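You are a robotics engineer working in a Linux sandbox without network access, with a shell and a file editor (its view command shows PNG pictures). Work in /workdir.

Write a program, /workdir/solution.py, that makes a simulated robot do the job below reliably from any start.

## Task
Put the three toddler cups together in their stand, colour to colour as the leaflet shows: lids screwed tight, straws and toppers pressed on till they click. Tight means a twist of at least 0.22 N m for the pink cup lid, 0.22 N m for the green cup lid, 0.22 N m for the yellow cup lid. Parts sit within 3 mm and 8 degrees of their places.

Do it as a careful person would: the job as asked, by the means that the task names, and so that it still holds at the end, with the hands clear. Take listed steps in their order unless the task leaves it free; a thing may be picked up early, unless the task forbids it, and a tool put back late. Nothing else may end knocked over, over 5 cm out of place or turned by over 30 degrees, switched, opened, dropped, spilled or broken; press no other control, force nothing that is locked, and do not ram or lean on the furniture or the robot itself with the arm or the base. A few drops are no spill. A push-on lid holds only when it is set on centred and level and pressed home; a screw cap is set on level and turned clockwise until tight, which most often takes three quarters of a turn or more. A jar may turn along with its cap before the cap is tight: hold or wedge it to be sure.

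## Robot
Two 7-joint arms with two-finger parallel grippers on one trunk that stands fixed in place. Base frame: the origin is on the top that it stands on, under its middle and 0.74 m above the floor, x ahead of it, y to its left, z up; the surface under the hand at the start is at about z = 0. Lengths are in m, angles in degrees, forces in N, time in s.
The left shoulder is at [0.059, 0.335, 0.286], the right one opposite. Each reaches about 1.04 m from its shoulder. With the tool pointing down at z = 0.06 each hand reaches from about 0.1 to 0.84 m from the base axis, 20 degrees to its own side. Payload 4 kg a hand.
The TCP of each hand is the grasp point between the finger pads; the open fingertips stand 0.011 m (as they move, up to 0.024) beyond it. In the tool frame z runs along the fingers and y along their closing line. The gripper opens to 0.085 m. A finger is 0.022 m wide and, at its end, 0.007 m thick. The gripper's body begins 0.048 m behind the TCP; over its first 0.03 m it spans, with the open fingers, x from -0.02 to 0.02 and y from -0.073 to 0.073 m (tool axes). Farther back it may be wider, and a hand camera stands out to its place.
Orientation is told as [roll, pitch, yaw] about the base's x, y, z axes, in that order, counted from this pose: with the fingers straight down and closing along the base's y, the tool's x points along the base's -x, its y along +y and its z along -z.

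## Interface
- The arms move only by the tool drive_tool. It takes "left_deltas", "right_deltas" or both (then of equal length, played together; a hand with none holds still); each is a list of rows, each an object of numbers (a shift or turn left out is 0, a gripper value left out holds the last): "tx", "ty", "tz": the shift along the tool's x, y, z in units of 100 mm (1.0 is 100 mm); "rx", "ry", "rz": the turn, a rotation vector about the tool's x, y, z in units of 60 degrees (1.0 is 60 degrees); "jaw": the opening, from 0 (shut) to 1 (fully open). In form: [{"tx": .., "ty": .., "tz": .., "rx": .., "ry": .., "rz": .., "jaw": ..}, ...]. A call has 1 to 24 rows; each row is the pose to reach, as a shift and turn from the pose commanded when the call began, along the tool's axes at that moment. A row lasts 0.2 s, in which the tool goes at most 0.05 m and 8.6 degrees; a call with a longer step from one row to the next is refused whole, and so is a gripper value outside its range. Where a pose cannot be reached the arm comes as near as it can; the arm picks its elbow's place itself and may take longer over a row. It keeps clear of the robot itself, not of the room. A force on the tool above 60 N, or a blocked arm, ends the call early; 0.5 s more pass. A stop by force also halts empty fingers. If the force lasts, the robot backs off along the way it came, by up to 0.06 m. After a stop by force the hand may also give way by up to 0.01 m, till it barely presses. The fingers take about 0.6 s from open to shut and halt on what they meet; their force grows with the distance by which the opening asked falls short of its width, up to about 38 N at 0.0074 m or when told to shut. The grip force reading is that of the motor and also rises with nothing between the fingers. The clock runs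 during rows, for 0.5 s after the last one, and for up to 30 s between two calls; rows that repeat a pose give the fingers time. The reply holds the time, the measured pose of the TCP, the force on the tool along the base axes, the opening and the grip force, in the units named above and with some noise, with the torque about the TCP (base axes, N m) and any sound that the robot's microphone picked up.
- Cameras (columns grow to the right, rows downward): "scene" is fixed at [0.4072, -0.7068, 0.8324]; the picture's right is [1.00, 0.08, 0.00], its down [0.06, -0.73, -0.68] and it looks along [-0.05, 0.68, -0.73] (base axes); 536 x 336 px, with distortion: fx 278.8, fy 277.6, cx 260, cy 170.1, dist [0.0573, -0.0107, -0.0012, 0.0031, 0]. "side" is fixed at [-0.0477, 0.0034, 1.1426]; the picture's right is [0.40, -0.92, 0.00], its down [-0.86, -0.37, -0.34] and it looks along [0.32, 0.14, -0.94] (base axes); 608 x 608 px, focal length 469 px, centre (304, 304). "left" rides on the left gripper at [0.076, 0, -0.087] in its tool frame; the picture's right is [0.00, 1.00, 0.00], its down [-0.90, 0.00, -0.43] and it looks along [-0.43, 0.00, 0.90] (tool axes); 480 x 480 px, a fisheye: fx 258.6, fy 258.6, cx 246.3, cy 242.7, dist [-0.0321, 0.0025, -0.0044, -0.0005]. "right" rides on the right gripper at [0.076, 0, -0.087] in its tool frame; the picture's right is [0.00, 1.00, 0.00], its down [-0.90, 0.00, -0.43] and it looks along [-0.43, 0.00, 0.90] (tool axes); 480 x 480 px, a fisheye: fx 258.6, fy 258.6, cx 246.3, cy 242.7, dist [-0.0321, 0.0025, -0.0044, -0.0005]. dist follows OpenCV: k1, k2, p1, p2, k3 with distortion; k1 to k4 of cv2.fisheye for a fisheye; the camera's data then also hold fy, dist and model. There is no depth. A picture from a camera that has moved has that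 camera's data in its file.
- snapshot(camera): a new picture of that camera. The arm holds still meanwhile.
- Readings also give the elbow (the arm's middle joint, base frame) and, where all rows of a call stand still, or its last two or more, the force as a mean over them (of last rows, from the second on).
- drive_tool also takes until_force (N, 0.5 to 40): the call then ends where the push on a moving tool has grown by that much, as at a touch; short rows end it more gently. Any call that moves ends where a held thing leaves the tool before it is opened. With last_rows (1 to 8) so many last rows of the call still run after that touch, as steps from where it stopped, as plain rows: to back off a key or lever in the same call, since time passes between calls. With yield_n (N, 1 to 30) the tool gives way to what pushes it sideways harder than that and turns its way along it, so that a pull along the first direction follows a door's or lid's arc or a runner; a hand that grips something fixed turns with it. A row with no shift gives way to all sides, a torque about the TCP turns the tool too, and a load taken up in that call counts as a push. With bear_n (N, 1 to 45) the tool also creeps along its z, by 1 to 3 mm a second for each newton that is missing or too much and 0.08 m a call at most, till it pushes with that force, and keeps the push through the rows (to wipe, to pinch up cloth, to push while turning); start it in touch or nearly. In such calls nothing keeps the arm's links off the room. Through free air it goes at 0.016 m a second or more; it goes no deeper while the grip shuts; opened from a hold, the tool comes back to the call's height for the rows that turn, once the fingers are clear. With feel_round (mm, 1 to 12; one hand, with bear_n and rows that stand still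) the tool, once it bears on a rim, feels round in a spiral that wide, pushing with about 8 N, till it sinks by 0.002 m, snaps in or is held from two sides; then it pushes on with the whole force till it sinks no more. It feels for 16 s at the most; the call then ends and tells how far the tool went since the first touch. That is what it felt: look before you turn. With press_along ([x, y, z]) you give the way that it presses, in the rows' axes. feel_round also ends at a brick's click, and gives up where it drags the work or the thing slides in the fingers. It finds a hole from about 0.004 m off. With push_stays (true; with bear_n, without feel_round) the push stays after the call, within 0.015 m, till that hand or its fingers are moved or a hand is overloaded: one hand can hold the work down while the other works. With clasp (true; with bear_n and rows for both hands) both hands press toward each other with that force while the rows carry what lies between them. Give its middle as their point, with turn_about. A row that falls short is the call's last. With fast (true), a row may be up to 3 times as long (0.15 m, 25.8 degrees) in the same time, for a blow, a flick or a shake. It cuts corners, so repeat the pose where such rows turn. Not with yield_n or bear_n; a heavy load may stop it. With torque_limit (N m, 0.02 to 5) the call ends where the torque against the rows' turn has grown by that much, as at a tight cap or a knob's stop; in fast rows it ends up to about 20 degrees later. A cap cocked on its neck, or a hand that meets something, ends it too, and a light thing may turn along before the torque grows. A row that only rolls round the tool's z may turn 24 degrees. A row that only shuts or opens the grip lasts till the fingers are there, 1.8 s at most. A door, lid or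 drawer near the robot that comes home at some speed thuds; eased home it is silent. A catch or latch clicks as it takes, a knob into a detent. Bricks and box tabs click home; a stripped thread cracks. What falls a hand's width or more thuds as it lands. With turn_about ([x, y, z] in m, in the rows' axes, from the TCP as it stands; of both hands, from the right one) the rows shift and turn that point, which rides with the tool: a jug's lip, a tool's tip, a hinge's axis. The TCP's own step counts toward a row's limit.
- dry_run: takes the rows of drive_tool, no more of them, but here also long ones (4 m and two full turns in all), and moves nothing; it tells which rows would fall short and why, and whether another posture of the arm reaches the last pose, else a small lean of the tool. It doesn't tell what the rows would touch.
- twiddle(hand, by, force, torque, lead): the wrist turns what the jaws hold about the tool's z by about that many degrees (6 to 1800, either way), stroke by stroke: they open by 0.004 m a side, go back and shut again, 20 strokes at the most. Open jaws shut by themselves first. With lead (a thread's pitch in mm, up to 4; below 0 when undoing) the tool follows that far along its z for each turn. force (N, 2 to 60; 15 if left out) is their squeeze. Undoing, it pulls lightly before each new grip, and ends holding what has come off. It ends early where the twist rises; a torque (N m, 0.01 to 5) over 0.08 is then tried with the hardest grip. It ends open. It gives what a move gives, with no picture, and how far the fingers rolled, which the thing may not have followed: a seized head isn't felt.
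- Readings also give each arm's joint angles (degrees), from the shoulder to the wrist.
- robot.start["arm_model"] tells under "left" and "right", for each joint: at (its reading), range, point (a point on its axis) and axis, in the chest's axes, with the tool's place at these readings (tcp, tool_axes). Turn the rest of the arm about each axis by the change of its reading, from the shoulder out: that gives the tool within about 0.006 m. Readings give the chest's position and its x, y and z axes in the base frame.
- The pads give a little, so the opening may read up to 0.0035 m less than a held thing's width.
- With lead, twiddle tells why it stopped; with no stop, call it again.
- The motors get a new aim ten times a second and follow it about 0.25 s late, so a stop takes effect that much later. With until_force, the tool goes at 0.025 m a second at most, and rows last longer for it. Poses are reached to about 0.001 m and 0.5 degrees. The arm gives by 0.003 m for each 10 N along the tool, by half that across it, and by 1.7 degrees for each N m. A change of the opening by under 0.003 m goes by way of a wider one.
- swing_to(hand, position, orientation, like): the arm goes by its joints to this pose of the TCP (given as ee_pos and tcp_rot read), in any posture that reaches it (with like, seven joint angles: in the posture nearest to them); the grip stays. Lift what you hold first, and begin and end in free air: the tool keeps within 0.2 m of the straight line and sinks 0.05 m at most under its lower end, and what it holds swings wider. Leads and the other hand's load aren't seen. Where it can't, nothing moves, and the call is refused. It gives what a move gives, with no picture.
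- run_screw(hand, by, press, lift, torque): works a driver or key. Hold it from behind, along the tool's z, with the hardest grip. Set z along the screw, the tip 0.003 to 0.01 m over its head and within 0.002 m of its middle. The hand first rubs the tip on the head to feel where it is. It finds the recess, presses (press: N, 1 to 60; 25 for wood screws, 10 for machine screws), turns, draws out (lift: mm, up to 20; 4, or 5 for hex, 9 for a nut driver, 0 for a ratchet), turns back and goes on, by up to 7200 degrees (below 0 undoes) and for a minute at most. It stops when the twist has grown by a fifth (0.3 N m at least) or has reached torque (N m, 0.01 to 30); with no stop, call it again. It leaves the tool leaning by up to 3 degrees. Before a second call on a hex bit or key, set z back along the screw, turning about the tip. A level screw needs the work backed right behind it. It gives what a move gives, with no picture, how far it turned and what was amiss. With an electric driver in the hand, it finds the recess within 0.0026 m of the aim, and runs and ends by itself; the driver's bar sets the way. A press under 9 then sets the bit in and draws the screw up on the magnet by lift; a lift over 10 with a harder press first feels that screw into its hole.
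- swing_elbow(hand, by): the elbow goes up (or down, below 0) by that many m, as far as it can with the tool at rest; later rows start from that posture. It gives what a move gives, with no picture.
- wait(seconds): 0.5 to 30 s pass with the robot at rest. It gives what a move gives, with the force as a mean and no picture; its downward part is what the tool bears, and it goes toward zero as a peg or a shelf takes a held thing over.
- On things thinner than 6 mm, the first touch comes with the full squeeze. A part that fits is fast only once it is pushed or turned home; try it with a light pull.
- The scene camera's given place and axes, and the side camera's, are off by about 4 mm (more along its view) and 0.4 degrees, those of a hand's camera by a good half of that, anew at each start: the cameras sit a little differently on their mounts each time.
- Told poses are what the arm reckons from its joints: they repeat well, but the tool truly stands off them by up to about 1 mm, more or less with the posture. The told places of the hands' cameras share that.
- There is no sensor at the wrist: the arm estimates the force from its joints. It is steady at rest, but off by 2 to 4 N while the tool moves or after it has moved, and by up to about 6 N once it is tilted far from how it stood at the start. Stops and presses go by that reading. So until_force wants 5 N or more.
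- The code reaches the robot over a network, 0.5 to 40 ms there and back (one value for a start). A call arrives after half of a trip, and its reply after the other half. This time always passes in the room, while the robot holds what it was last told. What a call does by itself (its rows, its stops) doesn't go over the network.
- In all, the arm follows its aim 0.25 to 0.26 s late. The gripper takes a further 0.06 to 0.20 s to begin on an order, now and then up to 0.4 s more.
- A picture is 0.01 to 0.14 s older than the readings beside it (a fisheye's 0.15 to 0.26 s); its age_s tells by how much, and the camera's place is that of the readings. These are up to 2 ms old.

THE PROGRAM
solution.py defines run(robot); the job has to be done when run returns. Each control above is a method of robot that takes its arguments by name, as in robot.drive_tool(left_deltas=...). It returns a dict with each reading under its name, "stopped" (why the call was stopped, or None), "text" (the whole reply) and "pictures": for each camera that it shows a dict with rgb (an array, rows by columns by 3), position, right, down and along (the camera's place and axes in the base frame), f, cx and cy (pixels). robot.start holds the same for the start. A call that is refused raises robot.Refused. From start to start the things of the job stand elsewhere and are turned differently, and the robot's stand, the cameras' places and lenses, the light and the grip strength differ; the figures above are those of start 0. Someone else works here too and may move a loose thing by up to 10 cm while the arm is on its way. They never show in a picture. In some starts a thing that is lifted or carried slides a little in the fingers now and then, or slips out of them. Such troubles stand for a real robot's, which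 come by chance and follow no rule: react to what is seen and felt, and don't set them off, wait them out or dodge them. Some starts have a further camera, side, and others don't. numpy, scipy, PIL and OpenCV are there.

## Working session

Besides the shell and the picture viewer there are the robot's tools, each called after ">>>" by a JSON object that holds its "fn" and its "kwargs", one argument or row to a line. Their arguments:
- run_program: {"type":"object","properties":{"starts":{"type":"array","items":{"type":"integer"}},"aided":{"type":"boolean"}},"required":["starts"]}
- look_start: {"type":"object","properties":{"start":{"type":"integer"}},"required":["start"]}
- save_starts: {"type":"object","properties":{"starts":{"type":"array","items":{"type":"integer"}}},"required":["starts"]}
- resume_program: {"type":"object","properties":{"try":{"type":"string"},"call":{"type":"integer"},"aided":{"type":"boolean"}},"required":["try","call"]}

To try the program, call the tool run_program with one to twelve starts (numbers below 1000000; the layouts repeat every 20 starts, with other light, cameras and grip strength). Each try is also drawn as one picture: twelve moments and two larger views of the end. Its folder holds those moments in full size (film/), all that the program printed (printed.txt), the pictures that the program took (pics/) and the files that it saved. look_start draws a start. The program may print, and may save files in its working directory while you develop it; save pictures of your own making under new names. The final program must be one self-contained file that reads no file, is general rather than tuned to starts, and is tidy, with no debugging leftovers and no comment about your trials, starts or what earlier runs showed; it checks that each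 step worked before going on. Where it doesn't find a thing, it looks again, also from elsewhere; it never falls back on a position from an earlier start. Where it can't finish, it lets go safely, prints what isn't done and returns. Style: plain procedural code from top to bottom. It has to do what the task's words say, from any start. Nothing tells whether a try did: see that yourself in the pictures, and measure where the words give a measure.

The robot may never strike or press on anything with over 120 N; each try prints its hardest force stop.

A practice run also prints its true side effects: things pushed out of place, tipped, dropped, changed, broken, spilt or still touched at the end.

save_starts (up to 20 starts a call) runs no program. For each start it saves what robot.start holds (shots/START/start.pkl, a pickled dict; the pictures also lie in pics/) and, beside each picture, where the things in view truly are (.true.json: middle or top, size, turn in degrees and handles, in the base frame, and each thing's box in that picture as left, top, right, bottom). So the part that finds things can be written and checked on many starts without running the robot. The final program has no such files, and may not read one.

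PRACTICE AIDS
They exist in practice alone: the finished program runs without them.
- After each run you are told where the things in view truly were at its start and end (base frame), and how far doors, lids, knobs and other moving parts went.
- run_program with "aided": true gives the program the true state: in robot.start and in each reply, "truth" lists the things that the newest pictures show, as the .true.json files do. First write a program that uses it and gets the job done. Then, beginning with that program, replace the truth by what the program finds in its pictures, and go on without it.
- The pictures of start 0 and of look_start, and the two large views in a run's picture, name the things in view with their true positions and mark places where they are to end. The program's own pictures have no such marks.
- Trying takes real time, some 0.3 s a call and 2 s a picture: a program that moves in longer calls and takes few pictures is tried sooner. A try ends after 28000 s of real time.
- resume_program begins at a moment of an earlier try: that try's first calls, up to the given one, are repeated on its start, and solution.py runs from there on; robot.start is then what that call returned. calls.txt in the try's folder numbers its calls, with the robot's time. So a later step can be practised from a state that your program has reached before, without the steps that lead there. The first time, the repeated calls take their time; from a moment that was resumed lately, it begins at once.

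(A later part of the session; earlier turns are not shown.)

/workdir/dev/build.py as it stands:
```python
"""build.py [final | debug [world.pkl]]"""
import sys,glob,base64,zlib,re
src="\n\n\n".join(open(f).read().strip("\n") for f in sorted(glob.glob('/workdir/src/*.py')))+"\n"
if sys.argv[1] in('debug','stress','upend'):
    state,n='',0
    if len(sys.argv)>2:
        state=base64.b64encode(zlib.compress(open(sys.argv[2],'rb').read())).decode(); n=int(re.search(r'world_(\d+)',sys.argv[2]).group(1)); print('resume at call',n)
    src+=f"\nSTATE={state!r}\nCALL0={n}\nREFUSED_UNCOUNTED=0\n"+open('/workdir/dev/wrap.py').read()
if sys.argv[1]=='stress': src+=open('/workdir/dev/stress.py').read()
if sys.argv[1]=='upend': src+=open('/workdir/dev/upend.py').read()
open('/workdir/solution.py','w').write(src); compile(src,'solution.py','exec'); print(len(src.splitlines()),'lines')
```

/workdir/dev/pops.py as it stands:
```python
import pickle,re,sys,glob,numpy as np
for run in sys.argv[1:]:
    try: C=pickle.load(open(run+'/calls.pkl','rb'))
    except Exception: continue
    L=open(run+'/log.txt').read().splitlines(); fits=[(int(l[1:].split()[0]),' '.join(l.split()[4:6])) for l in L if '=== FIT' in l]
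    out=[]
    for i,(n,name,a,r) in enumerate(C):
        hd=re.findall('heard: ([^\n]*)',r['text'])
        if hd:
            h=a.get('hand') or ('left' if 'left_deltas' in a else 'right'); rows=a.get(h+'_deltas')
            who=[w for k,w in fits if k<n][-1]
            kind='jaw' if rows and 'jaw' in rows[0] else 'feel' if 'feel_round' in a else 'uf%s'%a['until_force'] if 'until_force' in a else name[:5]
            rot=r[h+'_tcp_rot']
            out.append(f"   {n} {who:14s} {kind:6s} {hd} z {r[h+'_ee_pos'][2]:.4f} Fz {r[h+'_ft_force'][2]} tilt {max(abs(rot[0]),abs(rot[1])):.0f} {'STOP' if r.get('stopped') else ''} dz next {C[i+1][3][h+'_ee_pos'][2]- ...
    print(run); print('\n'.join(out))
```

>>> {"fn": "run_program", "kwargs": {
  "starts": [522,524,525,527,530,531,534,535,536,538],
  "aided": true
}}

```text
start 522: the program ran to its end; ended at 2448 s after 1597 calls; force stops 0; side effects: none; picture: runs/032_start522/film.png
truly, at the start (base frame, m): bamboo cup stand middle [0.308, -0.083, 0.013], turned -96.0 degrees; pink cup boot middle [0.263, 0.303, 0.021], turned -5.0 degrees; pink toddler cup middle [0.434, 0.268, 0.052], turned 64.0 degrees; straw seal middle [0.141, -0.146, 0.015], turned -35.0 degrees; green cup boot middle [0.317, 0.226, 0.021], turned -90.0 degrees; green toddler cup middle [0.451, 0.365, 0.052], turned 114.0 degrees; straw seal middle [0.403, -0.376, 0.019], turned 101.0 degrees; yellow cup boot middle [0.318, 0.402, 0.021], turned -90.0 degrees; yellow toddler cup middle [0.343, 0.152, 0.048], turned 5.0 degrees; straw seal middle [0.422, -0.578, 0.015], turned -88.0 degrees; pink cup lid middle [0.295, -0.45, 0.023], turned -162.0 degrees; pink drinking straw middle [0.508, -0.52, 0.026],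 turned -98.0 degrees; rabbit topper middle [0.112, 0.229, 0.028], turned -137.0 degrees; green cup lid middle [0.279, -0.353, 0.023], turned -2.0 degrees; green drinking straw middle [0.18, -0.352, 0.03], turned 82.0 degrees; frog topper middle [0.217, 0.235, 0.026], turned -59.0 degrees
truly, at the end (base frame, m): bamboo cup stand middle [0.308, -0.082, 0.013], turned -96.0 degrees; pink cup boot middle [0.324, 0.016, 0.032], turned -70.0 degrees; pink toddler cup middle [0.325, 0.016, 0.066], turned -59.0 degrees; straw seal middle [0.314, -0.083, 0.079], turned -1.0 degrees; green cup boot middle [0.314, -0.083, 0.032], turned -127.0 degrees; green toddler cup middle [0.314, -0.083, 0.066], turned -21.0 degrees; straw seal middle [0.302, -0.183, 0.079], turned 122.0 degrees; yellow cup boot middle [0.303, -0.183, 0.032], turned -86.0 degrees; yellow toddler cup middle [0.302, -0.183, 0.066], turned -85.0 degrees; pink cup lid middle [0.325, 0.016, 0.12], turned -3.0 degrees; pink drinking straw middle [0.325, 0.016, 0.155], turned -22.0 degrees; rabbit topper middle [0.325, 0.016, 0.195], turned -137.0 degrees; green cup lid middle [0.314, -0.083, 0.12], turned 92.0 degrees; green drinking straw middle [0.314, -0.083, 0.155], turned 21.0 degrees; frog topper middle [0.314, -0.083, 0.188], turned -89.0 degrees; yellow cup lid middle [0.302, -0.183, 0.12], turned 33.0 degrees
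[444 748s] yellow seal: it isn't seen in its seat
[546 889s] yellow seal: it won't go in
[1011 1594s] green straw: stopped (right hand): the held thing left the tool; the commanded pose is now the measured one
[1149 1802s] green straw: the fingers met something
[1210 1898s] green straw: the fingers met something
[1271 1989s] green straw: the fingers met something
[1320 2061s] green straw: the fingers met something
[1597 2448s] All three cups are together.

start 524: the program ran to its end; ended at 1451 s after 1013 calls; force stops 0; side effects: none; picture: runs/032_start524/film.png
truly, at the start (base frame, m): bamboo cup stand middle [0.321, 0.125, 0.013], turned 77.0 degrees; pink cup boot middle [0.301, 0.456, 0.021], turned 72.0 degrees; pink toddler cup middle [0.575, 0.423, 0.048], turned -133.0 degrees; straw seal middle [0.163, -0.051, 0.015], turned 82.0 degrees; green cup boot middle [0.382, 0.388, 0.021], turned -90.0 degrees; green toddler cup middle [0.477, 0.369, 0.052], turned -78.0 degrees; straw seal middle [0.519, -0.262, 0.017], turned -119.0 degrees; yellow cup boot middle [0.149, 0.531, 0.017], turned 3.0 degrees; yellow toddler cup middle [0.465, 0.525, 0.052], turned -55.0 degrees; straw seal middle [0.291, -0.29, 0.019], turned -156.0 degrees; pink cup lid middle [0.374, -0.431, 0.019], turned 26.0 degrees; pink drinking straw middle [0.157, -0.272, 0.026], turned 82.0 degrees; rabbit topper middle [0.174, 0.301, 0.028], turned 125.0 degrees; green cup lid middle [0.36, -0.087, 0.019], turned 101.0 degrees; green drinking straw middle [0.282, -0.426, 0.026], turned -151.0 degrees; frog topper middle [0.145, 0.442, 0.022], turned 40.0 degrees
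truly, at the end (base frame, m): bamboo cup stand middle [0.32, 0.126, 0.013], turned 76.0 degrees; pink cup boot middle [0.291, 0.03, 0.032], turned -28.0 degrees; pink toddler cup middle [0.29, 0.03, 0.066], turned 154.0 degrees; straw seal middle [0.29, 0.03, 0.079], turned -45.0 degrees; green cup boot middle [0.315, 0.126, 0.032], turned -81.0 degrees; green toddler cup middle [0.315, 0.127, 0.066], turned 163.0 degrees; straw seal middle [0.315, 0.128, 0.079], turned -159.0 degrees; yellow cup boot middle [0.339, 0.225, 0.032], turned -45.0 degrees; yellow toddler cup middle [0.339, 0.226, 0.066], turned -176.0 degrees; straw seal middle [0.338, 0.225, 0.079], turned -161.0 degrees; pink cup lid middle [0.29, 0.03, 0.12], turned -117.0 degrees; pink drinking straw middle [0.29, 0.03, 0.155], turned 82.0 degrees; rabbit topper middle [0.29, 0.03, 0.195], turned 95.0 degrees; green cup lid middle [0.315, 0.127, 0.12], turned -147.0 degrees; green drinking straw middle [0.315, 0.127, 0.155], turned -91.0 degrees; frog topper middle [0.315, 0.127, 0.188], turned 55.0 degrees
[1013 1451s] All three cups are together.

start 525: the program ran to its end; ended at 1436 s after 984 calls; force stops 0; side effects: none; picture: runs/032_start525/film.png
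truly, at the start (base frame, m): bamboo cup stand middle [0.273, -0.05, 0.013], turned -90.0 degrees; pink cup boot middle [0.518, 0.277, 0.017], turned 158.0 degrees; pink toddler cup middle [0.214, 0.407, 0.052], turned 15.0 degrees; straw seal middle [0.481, -0.308, 0.02], turned 61.0 degrees; green cup boot middle [0.407, 0.326, 0.021], turned 112.0 degrees; green toddler cup middle [0.32, 0.334, 0.052], turned -136.0 degrees; straw seal middle [0.274, -0.535, 0.022], turned -123.0 degrees; yellow cup boot middle [0.151, 0.137, 0.017], turned -13.0 degrees; yellow toddler cup middle [0.546, 0.378, 0.048], turned 10.0 degrees; straw seal middle [0.193, -0.581, 0.015], turned -94.0 degrees; pink cup lid middle [0.058, -0.234, 0.019], turned -113.0 degrees; pink drinking straw middle [0.457, -0.459, 0.03], turned 35.0 degrees; rabbit topper middle [0.3, 0.139, 0.028], turned 29.0 degrees; green cup lid middle [0.158, -0.085, 0.019], turned 160.0 degrees; green drinking straw middle [0.158, -0.368, 0.03], turned -41.0 degrees; frog topper middle [0.108, 0.067, 0.022], turned -114.0 degrees
truly, at the end (base frame, m): bamboo cup stand middle [0.273, -0.05, 0.013], turned -90.0 degrees; pink cup boot middle [0.278, 0.051, 0.032], turned 103.0 degrees; pink toddler cup middle [0.279, 0.051, 0.066], turned -33.0 degrees; straw seal middle [0.277, -0.049, 0.079], turned -70.0 degrees; green cup boot middle [0.278, -0.049, 0.032], turned 59.0 degrees; green toddler cup middle [0.277, -0.049, 0.066], turned 93.0 degrees; straw seal middle [0.279, -0.15, 0.079], turned -150.0 degrees; yellow cup boot middle [0.279, -0.15, 0.032], turned -71.0 degrees; yellow toddler cup middle [0.279, -0.15, 0.066], turned -141.0 degrees; straw seal middle [0.279, 0.051, 0.079], turned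 -162.0 degrees; pink cup lid middle [0.279, 0.051, 0.12], turned -18.0 degrees; pink drinking straw middle [0.279, 0.051, 0.155], turned 110.0 degrees; rabbit topper middle [0.279, 0.051, 0.195], turned 29.0 degrees; green cup lid middle [0.277, -0.049, 0.12], turned -86.0 degrees; green drinking straw middle [0.277, -0.049, 0.155], turned -56.0 degrees; frog topper middle [0.277, -0.049, 0.188], turned -144.0 degrees
[984 1436s] All three cups are together.

start 527: the program ran to its end; ended at 1452 s after 1035 calls; force stops 0; side effects: none; picture: runs/032_start527/film.png
truly, at the start (base frame, m): bamboo cup stand middle [0.339, 0.05, 0.013], turned -94.0 degrees; pink cup boot middle [0.358, 0.415, 0.021], turned -90.0 degrees; pink toddler cup middle [0.489, 0.324, 0.052], turned -84.0 degrees; straw seal middle [0.547, -0.432, 0.017], turned -111.0 degrees; green cup boot middle [0.397, 0.249, 0.017], turned 89.0 degrees; green toddler cup middle [0.29, 0.343, 0.052], turned -179.0 degrees; straw seal middle [0.407, -0.313, 0.019], turned -107.0 degrees; yellow cup boot middle [0.358, 0.503, 0.021], turned -90.0 degrees; yellow toddler cup middle [0.453, 0.428, 0.052], turned -18.0 degrees; straw seal middle [0.237, -0.415, 0.022], turned -159.0 degrees; pink cup lid middle [0.321, -0.33, 0.023], turned -89.0 degrees; pink drinking straw middle [0.209, -0.124, 0.026], turned -138.0 degrees; rabbit topper middle [0.234, 0.494, 0.032], turned -25.0 degrees; green cup lid middle [0.572, -0.324, 0.019], turned 134.0 degrees; green drinking straw middle [0.397, -0.419, 0.03], turned 33.0 degrees; frog topper middle [0.559, 0.317, 0.022], turned -51.0 degrees
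truly, at the end (base frame, m): bamboo cup stand middle [0.339, 0.05, 0.013], turned -94.0 degrees; pink cup boot middle [0.352, 0.15, 0.032], turned -145.0 degrees; pink toddler cup middle [0.352, 0.15, 0.066], turned 170.0 degrees; straw seal middle [0.353, 0.15, 0.079], turned 115.0 degrees; green cup boot middle [0.345, 0.05, 0.032], turned 32.0 degrees; green toddler cup middle [0.344, 0.051, 0.066], turned 61.0 degrees; straw seal middle [0.337, -0.051, 0.079], turned 130.0 degrees; yellow cup boot middle [0.338, -0.051, 0.032], turned 142.0 degrees; yellow toddler cup middle [0.338, -0.051, 0.066], turned -168.0 degrees; straw seal middle [0.344, 0.051, 0.079], turned 90.0 degrees; pink cup lid middle [0.352, 0.15, 0.12], turned -8.0 degrees; pink drinking straw middle [0.352, 0.15, 0.155], turned -93.0 degrees; rabbit topper middle [0.352, 0.15, 0.195], turned -10.0 degrees; green cup lid middle [0.344, 0.051, 0.12], turned -68.0 degrees; green drinking straw middle [0.344, 0.051, 0.155], turned 107.0 degrees; frog topper middle [0.344, 0.051, 0.188], turned -111.0 degrees
[631 946s] yellow lid: the fingers missed it
[1035 1452s] All three cups are together.

start 530: the program ran to its end; ended at 1520 s after 1026 calls; force stops 0; side effects: none; picture: runs/032_start530/film.png
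truly, at the start (base frame, m): bamboo cup stand middle [0.334, 0.094, 0.013], turned -108.0 degrees; pink cup boot middle [0.36, 0.393, 0.021], turned 75.0 degrees; pink toddler cup middle [0.277, 0.456, 0.052], turned -103.0 degrees; straw seal middle [0.541, -0.248, 0.017], turned -74.0 degrees; green cup boot middle [0.28, 0.3, 0.017], turned -100.0 degrees; green toddler cup middle [0.567, 0.461, 0.048], turned 63.0 degrees; straw seal middle [0.486, -0.185, 0.019], turned 173.0 degrees; yellow cup boot middle [0.469, 0.557, 0.021], turned 129.0 degrees; yellow toddler cup middle [0.597, 0.569, 0.048], turned 166.0 degrees; straw seal middle [0.502, -0.354, 0.017], turned 72.0 degrees; pink cup lid middle [0.348, -0.294, 0.023], turned 157.0 degrees; pink drinking straw middle [0.41, -0.098, 0.026], turned -157.0 degrees; rabbit topper middle [0.462, 0.351, 0.032], turned 5.0 degrees; green cup lid middle [0.171, 0.088, 0.019], turned 43.0 degrees; green drinking straw middle [0.274, -0.387, 0.03], turned -65.0 degrees; frog topper middle [0.164, 0.496, 0.022], turned -37.0 degrees
truly, at the end (base frame, m): bamboo cup stand middle [0.334, 0.094, 0.013], turned -108.0 degrees; pink cup boot middle [0.369, 0.187, 0.032], turned 38.0 degrees; pink toddler cup middle [0.369, 0.186, 0.066], turned -172.0 degrees; straw seal middle [0.369, 0.187, 0.079], turned 140.0 degrees; green cup boot middle [0.338, 0.092, 0.032], turned -130.0 degrees; green toddler cup middle [0.339, 0.092, 0.066], turned -72.0 degrees; straw seal middle [0.308, -0.003, 0.079], turned 15.0 degrees; yellow cup boot middle [0.308, -0.003, 0.032], turned 40.0 degrees; yellow toddler cup middle [0.309, -0.004, 0.066], turned -34.0 degrees; straw seal middle [0.339, 0.093, 0.079], turned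 128.0 degrees; pink cup lid middle [0.369, 0.186, 0.12], turned -120.0 degrees; pink drinking straw middle [0.369, 0.186, 0.155], turned -127.0 degrees; rabbit topper middle [0.369, 0.186, 0.195], turned -25.0 degrees; green cup lid middle [0.339, 0.092, 0.12], turned 123.0 degrees; green drinking straw middle [0.339, 0.092, 0.155], turned -6.0 degrees; frog topper middle [0.339, 0.092, 0.188], turned -12.0 degrees
[936 1394s] yellow topper: stopped (right hand): the held thing left the tool; the commanded pose is now the measured one
[1026 1520s] All three cups are together.

start 531: the program ran to its end; ended at 1472 s after 1002 calls; force stops 0; side effects: none; picture: runs/032_start531/film.png
truly, at the start (base frame, m): bamboo cup stand middle [0.329, 0.047, 0.013], turned -80.0 degrees; pink cup boot middle [0.159, 0.234, 0.017], turned -176.0 degrees; pink toddler cup middle [0.297, 0.47, 0.052], turned -63.0 degrees; straw seal middle [0.355, -0.407, 0.018], turned 167.0 degrees; green cup boot middle [0.578, 0.394, 0.017], turned 97.0 degrees; green toddler cup middle [0.494, 0.534, 0.052], turned -79.0 degrees; straw seal middle [0.514, -0.275, 0.019], turned -4.0 degrees; yellow cup boot middle [0.162, 0.493, 0.017], turned 82.0 degrees; yellow toddler cup middle [0.405, 0.433, 0.052], turned 74.0 degrees; straw seal middle [0.289, -0.225, 0.019], turned -101.0 degrees; pink cup lid middle [0.563, -0.398, 0.019], turned 115.0 degrees; pink drinking straw middle [0.141, -0.268, 0.026], turned 105.0 degrees; rabbit topper middle [0.345, 0.541, 0.032], turned 79.0 degrees; green cup lid middle [0.158, -0.018, 0.019], turned -60.0 degrees; green drinking straw middle [0.222, -0.39, 0.03], turned -147.0 degrees; frog topper middle [0.403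, 0.281, 0.022], turned -170.0 degrees
truly, at the end (base frame, m): bamboo cup stand middle [0.335, 0.053, 0.013], turned -82.0 degrees; pink cup boot middle [0.325, 0.152, 0.032], turned 159.0 degrees; pink toddler cup middle [0.324, 0.153, 0.066], turned -123.0 degrees; straw seal middle [0.324, 0.153, 0.079], turned 120.0 degrees; green cup boot middle [0.339, 0.053, 0.032], turned -19.0 degrees; green toddler cup middle [0.338, 0.053, 0.066], turned 131.0 degrees; straw seal middle [0.338, 0.053, 0.079], turned -9.0 degrees; yellow cup boot middle [0.353, -0.045, 0.032], turned 90.0 degrees; yellow toddler cup middle [0.353, -0.044, 0.066], turned -75.0 degrees; straw seal middle [0.353, -0.045, 0.079], turned -115.0 degrees; pink cup lid middle [0.324, 0.153, 0.12], turned -59.0 degrees; pink drinking straw middle [0.324, 0.153, 0.155], turned 105.0 degrees; rabbit topper middle [0.324, 0.153, 0.195], turned 4.0 degrees; green cup lid middle [0.338, 0.053, 0.12], turned 73.0 degrees; green drinking straw middle [0.338, 0.053, 0.155], turned -162.0 degrees; frog topper middle [0.338, 0.053, 0.188], turned 157.0 degrees
[1002 1472s] All three cups are together.

start 534: the program ran to its end; ended at 1458 s after 1001 calls; force stops 0; side effects: none; picture: runs/032_start534/film.png
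truly, at the start (base frame, m): bamboo cup stand middle [0.273, 0.15, 0.013], turned -90.0 degrees; pink cup boot middle [0.112, 0.583, 0.017], turned 115.0 degrees; pink toddler cup middle [0.254, 0.343, 0.048], turned -11.0 degrees; straw seal middle [0.264, -0.134, 0.019], turned -130.0 degrees; green cup boot middle [0.379, 0.417, 0.021], turned -138.0 degrees; green toddler cup middle [0.416, 0.585, 0.052], turned -61.0 degrees; straw seal middle [0.328, -0.373, 0.017], turned -159.0 degrees; yellow cup boot middle [0.277, 0.525, 0.021], turned 55.0 degrees; yellow toddler cup middle [0.522, 0.449, 0.048], turned 9.0 degrees; straw seal middle [0.08, -0.209, 0.015], turned -146.0 degrees; pink cup lid middle [0.529, -0.204, 0.019], turned -93.0 degrees; pink drinking straw middle [0.175, 0.086, 0.026], turned -136.0 degrees; rabbit topper middle [0.233, 0.628, 0.032], turned 50.0 degrees; green cup lid middle [0.202, -0.051, 0.019], turned -4.0 degrees; green drinking straw middle [0.237, -0.397, 0.011], turned 180.0 degrees; frog topper middle [0.386, 0.507, 0.026], turned -66.0 degrees
truly, at the end (base frame, m): bamboo cup stand middle [0.272, 0.146, 0.013], turned -90.0 degrees; pink cup boot middle [0.277, 0.247, 0.032], turned 60.0 degrees; pink toddler cup middle [0.277, 0.247, 0.066], turned -100.0 degrees; straw seal middle [0.277, 0.047, 0.079], turned 115.0 degrees; green cup boot middle [0.277, 0.147, 0.032], turned 149.0 degrees; green toddler cup middle [0.276, 0.147, 0.066], turned 152.0 degrees; straw seal middle [0.277, 0.247, 0.079], turned 65.0 degrees; yellow cup boot middle [0.277, 0.046, 0.032], turned -7.0 degrees; yellow toddler cup middle [0.277, 0.046, 0.066], turned -157.0 degrees; pink cup lid middle [0.277, 0.247, 0.12], turned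 71.0 degrees; pink drinking straw middle [0.277, 0.247, 0.155], turned -135.0 degrees; rabbit topper middle [0.277, 0.247, 0.195], turned -25.0 degrees; green cup lid middle [0.276, 0.147, 0.12], turned 130.0 degrees; green drinking straw middle [0.276, 0.147, 0.155], turned 94.0 degrees; frog topper middle [0.276, 0.147, 0.188], turned -141.0 degrees; yellow cup lid middle [0.277, 0.046, 0.12], turned 104.0 degrees
[1001 1458s] All three cups are together.

start 535: the program ran to its end; ended at 1411 s after 972 calls; force stops 0; side effects: none; picture: runs/032_start535/film.png
truly, at the start (base frame, m): bamboo cup stand middle [0.286, -0.05, 0.013], turned -92.0 degrees; pink cup boot middle [0.526, 0.352, 0.017], turned -1.0 degrees; pink toddler cup middle [0.422, 0.218, 0.052], turned -179.0 degrees; straw seal middle [0.18, -0.157, 0.015], turned 177.0 degrees; green cup boot middle [0.147, 0.034, 0.017], turned -151.0 degrees; green toddler cup middle [0.285, 0.31, 0.052], turned 118.0 degrees; straw seal middle [0.382, -0.385, 0.019], turned -6.0 degrees; yellow cup boot middle [0.328, 0.418, 0.021], turned -161.0 degrees; yellow toddler cup middle [0.302, 0.151, 0.048], turned -100.0 degrees; straw seal middle [0.209, -0.584, 0.015], turned -56.0 degrees; pink cup lid middle [0.307, -0.409, 0.023], turned -172.0 degrees; pink drinking straw middle [0.496, -0.588, 0.026], turned 61.0 degrees; rabbit topper middle [0.224, 0.206, 0.032], turned -153.0 degrees; green cup lid middle [0.368, -0.509, 0.023], turned 168.0 degrees; green drinking straw middle [0.239, -0.471, 0.03], turned 171.0 degrees; frog topper middle [0.166, 0.402, 0.026], turned -117.0 degrees
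truly, at the end (base frame, m): bamboo cup stand middle [0.284, -0.052, 0.013], turned -95.0 degrees; pink cup boot middle [0.297, 0.047, 0.032], turned 4.0 degrees; pink toddler cup middle [0.297, 0.047, 0.066], turned 77.0 degrees; straw seal middle [0.288, -0.052, 0.079], turned 180.0 degrees; green cup boot middle [0.288, -0.053, 0.032], turned 171.0 degrees; green toddler cup middle [0.288, -0.053, 0.066], turned 0.0 degrees; straw seal middle [0.279, -0.151, 0.079], turned -31.0 degrees; yellow cup boot middle [0.279, -0.152, 0.032], turned 172.0 degrees; yellow toddler cup middle [0.278, -0.152, 0.066], turned 154.0 degrees; straw seal middle [0.297, 0.048, 0.079], turned 150.0 degrees; pink cup lid middle [0.297, 0.047, 0.12], turned -17.0 degrees; pink drinking straw middle [0.297, 0.047, 0.155], turned 152.0 degrees; rabbit topper middle [0.297, 0.047, 0.195], turned -169.0 degrees; green cup lid middle [0.288, -0.053, 0.12], turned -18.0 degrees; green drinking straw middle [0.288, -0.053, 0.155], turned -159.0 degrees; frog topper middle [0.288, -0.053, 0.188], turned -72.0 degrees
[972 1410s] All three cups are together.

start 536: the program ran to its end; ended at 1489 s after 1020 calls; force stops 0; side effects: none; picture: runs/032_start536/film.png
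truly, at the start (base frame, m): bamboo cup stand middle [0.318, 0.1, 0.013], turned -82.0 degrees; pink cup boot middle [0.469, 0.462, 0.021], turned -156.0 degrees; pink toddler cup middle [0.571, 0.365, 0.048], turned -160.0 degrees; straw seal middle [0.223, -0.386, 0.022], turned -34.0 degrees; green cup boot middle [0.309, 0.369, 0.021], turned 123.0 degrees; green toddler cup middle [0.231, 0.462, 0.052], turned 94.0 degrees; straw seal middle [0.389, -0.426, 0.016], turned 176.0 degrees; yellow cup boot middle [0.452, 0.567, 0.021], turned -34.0 degrees; yellow toddler cup middle [0.406, 0.36, 0.052], turned -130.0 degrees; straw seal middle [0.314, -0.433, 0.015], turned 93.0 degrees; pink cup lid middle [0.228, -0.302, 0.023], turned -145.0 degrees; pink drinking straw middle [0.601, -0.218, 0.026], turned 155.0 degrees; rabbit topper middle [0.146, 0.451, 0.028], turned 112.0 degrees; green cup lid middle [0.225, -0.211, 0.023], turned 168.0 degrees; green drinking straw middle [0.507, -0.33, 0.03], turned -91.0 degrees; frog topper middle [0.165, 0.576, 0.022], turned -156.0 degrees
truly, at the end (base frame, m): bamboo cup stand middle [0.323, 0.106, 0.013], turned -83.0 degrees; pink cup boot middle [0.315, 0.206, 0.032], turned -166.0 degrees; pink toddler cup middle [0.315, 0.206, 0.066], turned 32.0 degrees; straw seal middle [0.34, 0.009, 0.079], turned 110.0 degrees; green cup boot middle [0.328, 0.106, 0.032], turned 70.0 degrees; green toddler cup middle [0.328, 0.106, 0.066], turned -10.0 degrees; straw seal middle [0.315, 0.205, 0.079], turned 147.0 degrees; yellow cup boot middle [0.34, 0.008, 0.032], turned -119.0 degrees; yellow toddler cup middle [0.34, 0.008, 0.066], turned 86.0 degrees; straw seal middle [0.328, 0.107, 0.079], turned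 161.0 degrees; pink cup lid middle [0.315, 0.206, 0.12], turned -81.0 degrees; pink drinking straw middle [0.315, 0.206, 0.155], turned -146.0 degrees; rabbit topper middle [0.315, 0.206, 0.195], turned 127.0 degrees; green cup lid middle [0.328, 0.106, 0.12], turned -62.0 degrees; green drinking straw middle [0.328, 0.106, 0.155], turned -31.0 degrees; frog topper middle [0.328, 0.106, 0.188], turned 23.0 degrees
[1020 1489s] All three cups are together.

start 538: the program ran to its end; ended at 1479 s after 1032 calls; force stops 0; side effects: none; picture: runs/032_start538/film.png
truly, at the start (base frame, m): bamboo cup stand middle [0.327, 0.106, 0.013], turned -91.0 degrees; pink cup boot middle [0.275, 0.448, 0.021], turned 22.0 degrees; pink toddler cup middle [0.587, 0.37, 0.048], turned 131.0 degrees; straw seal middle [0.224, 0.002, 0.015], turned -173.0 degrees; green cup boot middle [0.358, 0.377, 0.021], turned -90.0 degrees; green toddler cup middle [0.48, 0.552, 0.052], turned 125.0 degrees; straw seal middle [0.548, -0.392, 0.015], turned 178.0 degrees; yellow cup boot middle [0.329, 0.566, 0.021], turned -19.0 degrees; yellow toddler cup middle [0.158, 0.262, 0.048], turned 44.0 degrees; straw seal middle [0.35, -0.119, 0.017], turned 0.0 degrees; pink cup lid middle [0.378, -0.243, 0.023], turned 119.0 degrees; pink drinking straw middle [0.149, 0.006, 0.026], turned 72.0 degrees; rabbit topper middle [0.208, 0.526, 0.032], turned -62.0 degrees; green cup lid middle [0.163, -0.153, 0.019], turned -158.0 degrees; green drinking straw middle [0.235, -0.142, 0.03], turned -66.0 degrees; frog topper middle [0.173, 0.385, 0.022], turned 69.0 degrees
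truly, at the end (base frame, m): bamboo cup stand middle [0.327, 0.107, 0.013], turned -91.0 degrees; pink cup boot middle [0.335, 0.207, 0.032], turned 0.0 degrees; pink toddler cup middle [0.335, 0.207, 0.066], turned -36.0 degrees; straw seal middle [0.334, 0.108, 0.079], turned 156.0 degrees; green cup boot middle [0.333, 0.107, 0.032], turned -141.0 degrees; green toddler cup middle [0.334, 0.108, 0.066], turned -7.0 degrees; straw seal middle [0.335, 0.207, 0.079], turned 168.0 degrees; yellow cup boot middle [0.331, 0.008, 0.032], turned -111.0 degrees; yellow toddler cup middle [0.33, 0.008, 0.066], turned -28.0 degrees; straw seal middle [0.331, 0.009, 0.079], turned -5.0 degrees; pink cup lid middle [0.335, 0.207, 0.12], turned -115.0 degrees; pink drinking straw middle [0.335, 0.207, 0.155], turned 57.0 degrees; rabbit topper middle [0.335, 0.207, 0.195], turned -62.0 degrees; green cup lid middle [0.334, 0.108, 0.12], turned -12.0 degrees; green drinking straw middle [0.334, 0.108, 0.155], turned -36.0 degrees; frog topper middle [0.334, 0.108, 0.188], turned 86.0 degrees
[413 640s] pink lid: its place stays unsure
[1032 1479s] All three cups are together.
```

```bash
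cd /workdir; python3 dev/build.py final; cmp solution.py solution_v6_final.py && cmp solution.py runs/031_start500/solution.py && echo same; for d in runs/032_*; do echo $d $(grep -h "tighten" $d/log.txt | awk '{printf "%.2f ",$NF}'); done; python3 dev/pops.py runs/032_* | grep -v "drive  \['snap'\]" | cut -c1-110; for d in runs/032_*; do echo $d $(python3 dev/pops.py $d | grep -c snap) $(python3 dev/pops.py $d | grep -c pop); done
```

```text
2338 lines
same
runs/032_start522 0.70 0.72 1.03
runs/032_start524 0.44 0.59 0.60
runs/032_start525 0.57 0.71 0.60
runs/032_start527 0.77 0.59 0.71
runs/032_start530 0.55 0.53 0.59
runs/032_start531 0.56 0.51 0.50
runs/032_start534 0.72 0.52 0.54
runs/032_start535 0.50 0.65 0.53
runs/032_start536 0.53 0.55 0.70
runs/032_start538 0.60 0.50 0.59
runs/032_start522
   1010 green straw    swing  ['thud'] z 0.2363 Fz 0.6 tilt 32  dz next -0.0012 F next 0.4
   1490 pink topper    jaw    ['pop'] z 0.2093 Fz -0.3 tilt 15  dz next 0.0478 F next -0.6
   1508 pink straw     jaw    ['snap'] z 0.1618 Fz 3.3 tilt 60  dz next -0.0002 F next 1.9
runs/032_start524
runs/032_start525
runs/032_start527
runs/032_start530
runs/032_start531
runs/032_start534
   930 green topper   jaw    ['pop'] z 0.2068 Fz 0.8 tilt 0  dz next 0.0506 F next -0.9
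   948 green straw    jaw    ['snap'] z 0.1611 Fz 2.1 tilt 60  dz next 0.0000 F next 2.1
runs/032_start535
runs/032_start536
runs/032_start538
runs/032_start522 7 1
runs/032_start524 6 0
runs/032_start525 6 0
runs/032_start527 6 0
runs/032_start530 6 0
runs/032_start531 6 0
runs/032_start534 7 1
runs/032_start535 6 0
runs/032_start536 6 0
runs/032_start538 6 0
```

```bash
cd /workdir; awk -F'[][ ]' '$2>=395 && $2<=720' runs/032_start522/log.txt | grep -v "^\[.*\] *look\|stand " | cut -c1-190 | head -120
```

```text
[399 620s]   cmd drive_tool right {'until_force': 7} stopped: stopped in row 7 (right hand): the force on the tool changed by as much as was asked; the commanded pose now lies on the row's l
[400 637s]   cmd drive_tool right {'bear_n': 7, 'feel_round': 3} stopped: None [] pos [0.3128, -0.1956, 0.1404] F [-1.0, -1.8, 6.1]  -0.17] right_width: 0.0136 right_grip_force: 40.0 right_j
[401 638s]   cmd drive_tool right {'until_force': 8} stopped: stopped in row 4 (right hand): the force on the tool changed by as much as was asked; the commanded pose now lies on the row's l
[402 655s]   cmd drive_tool right {'bear_n': 7, 'feel_round': 3} stopped: None [] pos [0.3161, -0.1957, 0.14] F [0.0, -1.4, 7.0] .04] right_width: 0.0136 right_grip_force: 39.4 right_joint a
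[403 657s]   cmd drive_tool right {'until_force': 10} stopped: stopped in row 6 (right hand): the force on the tool changed by as much as was asked; the commanded pose now lies on the row's 
[403 657s] insert False foot [ 0.307  -0.1796  0.0341] F [1.1, -0.6, 3.9]
[404 659s] route right 0.02 False 2 cpu 0.1
[408 663s] in hand w 0.0136 CHANGED [21.8  0.  40.4] 26.2 err [-17.3  30.8   5. ] tilt 26.2/1
[408 663s] stack yellow cup True score 0.75 [ 0.3029 -0.1808  0.018 ] off ring [-0.3  1.9] err [-0.1  1.2 -1. ] tilt 0.0/0
[408 663s] seat True [ 0.3029 -0.1808  0.029 ] err [-0.1  1.2 -1. ] tilt 0.0/0
[408 663s] route right 0.02 False 2 cpu 0.1
[412 668s] in hand w 0.0136  [0. 0. 0.] 0.0 err [-23.3  24.4 -11.1] tilt 0.1/25
[412 668s] stack yellow cup True score 0.64 [ 0.3027 -0.1806  0.018 ] off ring [0.  1.3] err [-0.3  1.4 -1. ] tilt 0.0/0
[412 668s] seat True [ 0.3027 -0.1806  0.029 ] err [-0.3  1.4 -1. ] tilt 0.0/0
[420 680s]   cmd drive_tool right {'until_force': 7} stopped: stopped in row 9 (right hand): the force on the tool changed by as much as was asked; the commanded pose now lies on the row's l
[421 696s]   cmd drive_tool right {'bear_n': 7, 'feel_round': 3} stopped: None [] pos [0.3133, -0.1914, 0.1445] F [1.8, -3.2, 5.3]  -0.1] right_width: 0.0136 right_grip_force: 39.9 right_joi
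[422 698s]   cmd drive_tool right {'until_force': 8} stopped: stopped in row 4 (right hand): the force on the tool changed by as much as was asked; the commanded pose now lies on the row's l
[423 715s]   cmd drive_tool right {'bear_n': 7, 'feel_round': 3} stopped: None [] pos [0.3121, -0.1916, 0.1441] F [3.6, -4.8, 9.7] 02] right_width: 0.0136 right_grip_force: 40.1 right_joint 
[424 716s]   cmd drive_tool right {'until_force': 10} stopped: stopped in row 6 (right hand): the force on the tool changed by as much as was asked; the commanded pose now lies on the row's 
[424 716s] insert True foot [ 0.3047 -0.1822  0.0313] F [2.2, -2.3, 5.3]
[429 721s] stack yellow seal False score 0.12 [ 0.3038 -0.182   0.029 ] off ring [ 1.1 -0. ] err [-18.2  23.   -5.8] tilt 0.0/3
[429 721s] route right 0.02 False 2 cpu 0.1
[433 727s] stack yellow seal False score 0.14 [ 0.3038 -0.182   0.029 ] off ring [ 1.1 -0. ] err [-18.2  23.   -5.8] tilt 0.0/3
[433 727s] route right 0.02 False 2 cpu 0.1
[437 732s] stack yellow seal False score 0.07 [ 0.3038 -0.182   0.029 ] off ring [ 1.1 -0. ] err [-18.2  23.   -5.8] tilt 0.0/3
[437 732s] route right 0.02 False 2 cpu 0.0
[441 742s] stack yellow seal False score 0.11 [ 0.3038 -0.182   0.029 ] off ring [ 1.1 -0. ] err [-18.2  23.   -5.8] tilt 0.0/3
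[444 748s] stack yellow seal False score 0.08 [ 0.3038 -0.182   0.029 ] off ring [ 1.1 -0. ] err [-18.2  23.   -5.8] tilt 0.0/3
[444 748s] PRINT yellow seal: it isn't seen in its seat
[444 748s] === FIT yellow seal try 2 None
[444 748s] --- SURVEY
[484 798s] stock cpu 5 [  0.3138  -0.0826 264.0939] yseal:0.69t15 plid:0.91t0 glid:0.93t0 ylid:0.74t0 pstraw:0.79t0 gstraw:0.81t0 ystraw:0.73t0 ptopper:0.75t0 gtopper:0.83t0 ytopper:0.65t0
[484 798s] plan left cost 77 lean -15 w 0.014 open 0.032/0.032 cpu 0.4
[486 809s] route left 0.02 False 2 cpu 0.1
[490 817s] measure 1 score 0.53 [ 0.3179 -0.1942  0.08  ] err [-4.1 10.8 -4. ] tilt 15.1/3
[490 817s] plan left cost 52 lean -15 w 0.014 open 0.032/0.032 cpu 0.2
[490 817s] route left 0.02 False 2 cpu 0.0
[494 821s] measure 2 score 0.67 [ 0.3186 -0.196   0.0808] err [-3.4  9.  -3.2] tilt 12.3/3
[494 821s] plan left cost 49 lean -15 w 0.014 open 0.032/0.032 cpu 0.2
[502 830s] gripped left 0.0145 39.4 F [1.2, 1.0, 8.2]
[503 834s] route left 0.02 False 2 cpu 0.1
[507 838s] in hand w 0.0145  [0. 0. 0.] 0.0 err [-3.9  8.8 -5. ] tilt 0.2/14
[507 838s] stack yellow cup True score 0.74 [ 0.303  -0.1812  0.018 ] off ring [-0.5  0.9] err [-0.   0.8 -1. ] tilt 0.0/0
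[507 838s] seat True [ 0.303  -0.1812  0.029 ] err [-0.   0.8 -1. ] tilt 0.0/0
[507 838s] route left 0.02 False 2 cpu 0.1
[511 843s] in hand w 0.0145 CHANGED [-43.   -0.    3.4] 24.5 err [14.9 -2.2 -1.4] tilt 24.4/14
[511 843s] stack yellow cup True score 0.78 [ 0.3023 -0.1813  0.018 ] off ring [-0.6  0.8] err [-0.7  0.7 -1. ] tilt 0.0/0
[511 843s] seat True [ 0.3023 -0.1813  0.029 ] err [-0.7  0.7 -1. ] tilt 0.0/0
[511 843s] route left 0.02 False 2 cpu 0.1
[515 848s] in hand w 0.0145  [0. 0. 0.] 0.0 err [ 9.6  9.  -7.1] tilt 0.2/15
[515 848s] stack yellow cup True score 0.70 [ 0.3022 -0.1813  0.018 ] off ring [-0.7  0.8] err [-0.8  0.7 -1. ] tilt 0.0/0
[515 848s] seat True [ 0.3022 -0.1813  0.029 ] err [-0.8  0.7 -1. ] tilt 0.0/0
[519 852s]   cmd drive_tool left {'until_force': 8} stopped: stopped in row 8 (left hand): the force on the tool changed by as much as was asked; the commanded pose now lies on the row's lin
[519 852s] insert False foot [ 0.3019 -0.1829  0.1036] F [-0.5, 2.0, 1.5]
[520 854s] route left 0.02 False 2 cpu 0.1
[524 859s] in hand w 0.0140  [0. 0. 0.] 0.0 err [16.7  7.6 -8.8] tilt 0.1/22
[524 859s] stack yellow cup True score 0.63 [ 0.304  -0.1819  0.018 ] off ring [1.1 0.2] err [ 1.   1.1 -1. ] tilt 0.0/0
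[524 859s] seat True [ 0.304  -0.1819  0.029 ] err [ 1.   1.1 -1. ] tilt 0.0/0
[524 859s] route left 0.02 False 2 cpu 0.1
[528 863s] in hand w 0.0140  [0. 0. 0.] 0.0 err [17.1  7.  -9. ] tilt 0.1/22
[528 863s] stack yellow cup True score 0.40 [ 0.3039 -0.1818  0.018 ] off ring [1.7 0.4] err [ 0.9  1.2 -1. ] tilt 0.0/0
[528 863s] seat True [ 0.3039 -0.1818  0.029 ] err [ 0.9  1.2 -1. ] tilt 0.0/0
[532 870s]   cmd drive_tool left {'until_force': 8} stopped: stopped in row 17 (left hand): the force on the tool changed by as much as was asked; the commanded pose now lies on the row's li
[532 870s] insert False foot [ 0.3042 -0.182   0.0575] F [-1.5, 2.8, 1.0]
[533 871s] route left 0.02 False 2 cpu 0.1
[537 876s] in hand w 0.0140  [0. 0. 0.] 0.0 err [18.   6.7 -8.7] tilt 0.1/24
[537 876s] stack yellow cup True score 0.70 [ 0.3015 -0.1824  0.018 ] off ring [-0.7 -0.3] err [-0.5  0.6 -1. ] tilt 0.0/0
[537 876s] seat True [ 0.3015 -0.1824  0.029 ] err [-0.5  0.6 -1. ] tilt 0.0/0
[537 876s] route left 0.02 False 2 cpu 0.1
[541 880s] in hand w 0.0140  [0. 0. 0.] 0.0 err [18.2  6.8 -8.8] tilt 0.1/24
[541 880s] stack yellow cup True score 0.53 [ 0.3013 -0.1827  0.018 ] off ring [-0.8 -0.4] err [-0.7  0.3 -1. ] tilt 0.0/0
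[541 880s] seat True [ 0.3013 -0.1827  0.029 ] err [-0.7  0.3 -1. ] tilt 0.0/0
[545 887s]   cmd drive_tool left {'until_force': 8} stopped: stopped in row 19 (left hand): the force on the tool changed by as much as was asked; the commanded pose now lies on the row's li
[545 887s] insert False foot [ 0.3009 -0.1831  0.0384] F [-0.4, 2.3, 3.1]
[546 889s] PRINT yellow seal: it won't go in
[546 889s] --- SET ASIDE yellow seal
[546 889s] route left 0.02 False 2 cpu 0.1
[552 905s] === FIT yellow seal try 3 (array([0.1911, 0.    , 0.0551]), array([0.1646, 0.0041, 0.9863]))
[552 905s] --- SURVEY
[590 952s] stock cpu 17 [  0.3135  -0.0826 264.0679] yseal:0.44t75 plid:0.92t0 glid:0.93t0 ylid:0.73t0 pstraw:0.78t0 gstraw:0.80t0 ystraw:0.78t0 ptopper:0.78t0 gtopper:0.83t0 ytopper:0.68t0
[590 952s] plan right cost 199 lean -75 w 0.014 open 0.032/0.032 cpu 1.0
[594 977s] measure 1 score 0.73 [ 0.1736 -0.0014  0.015 ] err [-0.4  0.6 -0. ] tilt 73.0/76
[594 977s] plan right cost 173 lean -75 w 0.014 open 0.032/0.032 cpu 0.7
[597 980s] measure 2 score 0.67 [ 0.174  -0.0016  0.0156] err [0.  0.4 0.6] tilt 72.5/76
[597 980s] plan right cost 172 lean -75 w 0.014 open 0.032/0.032 cpu 0.6
[605 989s] gripped right 0.0136 39.8 F [1.0, 0.0, -0.2]
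[606 992s] route right 0.02 False 3 cpu 0.1
[611 1001s] in hand w 0.0136  [0. 0. 0.] 0.0 err [-0.2  0.5  0.7] tilt 0.3/4
[611 1001s] stack yellow cup True score 0.56 [ 0.303  -0.1808  0.018 ] off ring [-0.2  1.2] err [ 1.   2.2 -1. ] tilt 0.0/0
[611 1001s] seat True [ 0.303  -0.1808  0.029 ] err [ 1.   2.2 -1. ] tilt 0.0/0
[614 1003s] in hand w 0.0136  [0. 0. 0.] 0.0 err [0.6 0.7 0.3] tilt 0.2/4
[614 1003s] stack yellow cup True score 0.59 [ 0.3029 -0.1831  0.018 ] off ring [-0.3 -1.1] err [ 0.9 -0.1 -1. ] tilt 0.0/0
[614 1003s] seat True [ 0.3029 -0.1831  0.029 ] err [ 0.9 -0.1 -1. ] tilt 0.0/0
[622 1015s]   cmd drive_tool right {'until_force': 7} stopped: stopped in row 11 (right hand): the force on the tool changed by as much as was asked; the commanded pose now lies on the row's
[622 1015s] insert True foot [ 0.3038 -0.1837  0.0309] F [0.6, 1.3, 2.8]
[627 1019s] stack yellow seal True score 0.55 [ 0.3028 -0.1828  0.029 ] off ring [-0.4 -0.8] err [ 0.8  0.2 -0.8] tilt 0.0/0
[627 1019s] === FIT pink lid try 1 (array([ 0.2959, -0.4504,  0.022 ]), array([0., 0., 1.]))
[627 1019s] plan right cost 57 lean -15 w 0.058 open 0.076/0.076 cpu 0.3
[628 1021s] route right 0.02 False 2 cpu 0.0
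[632 1028s] measure 1 score 0.91 [ 0.2949 -0.4504  0.022 ] err [-0.1 -0.4 -1. ] tilt 0.0/0
[632 1028s] plan right cost 31 lean -15 w 0.058 open 0.076/0.076 cpu 0.2
[635 1031s] measure 2 score 0.86 [ 0.2949 -0.4505  0.022 ] err [-0.1 -0.5 -1. ] tilt 0.0/0
[635 1031s] plan right cost 30 lean -15 w 0.058 open 0.076/0.076 cpu 0.1
[641 1039s] gripped right 0.0575 40.3 F [0.2, -0.3, -0.3]
[642 1041s] route right 0.02 False 2 cpu 0.1
[646 1047s] in hand w 0.0575  [0. 0. 0.] 0.0 err [-1.8 -2.2 -3.9] tilt 0.1/1
[646 1047s] stack pink seal True score 0.92 [0.3246 0.0169 0.029 ] off ring [0.4 0.4] err [ 0.6 -0.1 -0.7] tilt 0.0/0
[646 1047s] seat True [0.3246 0.0169 0.107 ] err [ 0.6 -0.1 -0.7] tilt 0.0/0
[646 1047s] route right 0.02 False 2 cpu 0.1
[650 1051s] in hand w 0.0575  [0. 0. 0.] 0.0 err [-1.3 -2.3 -3.1] tilt 0.1/1
[650 1051s] stack pink seal True score 0.85 [0.3246 0.0169 0.029 ] off ring [0.4 0.4] err [ 0.6 -0.1 -0.7] tilt 0.0/0
[650 1051s] seat True [0.3246 0.0169 0.107 ] err [ 0.6 -0.1 -0.7] tilt 0.0/0
[658 1062s]   cmd drive_tool right {'until_force': 7} stopped: stopped in row 20 (right hand): the force on the tool changed by as much as was asked; the commanded pose now lies on the row's
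[658 1062s] insert True foot [0.3245 0.0172 0.1048] F [0.0, -0.6, 1.8]
[662 1066s] stack pink lid True score 0.93 [0.3244 0.0165 0.107 ] off ring [ 0.1 -0. ] err [ 0.4 -0.5 -1. ] tilt 0.0/0
[662 1066s] --- SCREW pink lid
[662 1066s] screw plan right cost 80 cpu 2 [ 53.  29.   0. 104.   0.  47. -38.] [ 83.  40.   0. 132.  88.  45.  12.]
[666 1072s] stack pink lid True score 0.95 [0.3242 0.0168 0.107 ] off ring [-0.1  0.2] err [ 0.2 -0.2 -1. ] tilt 0.0/0
[666 1072s] lid offset 0.1073 tilt 0.5 err [ 0.2 -0.2 -0.7] tilt 0.0/0
[675 1083s] gripped right 0.0575 40.0 F [-0.9, -0.9, -0.5]
```

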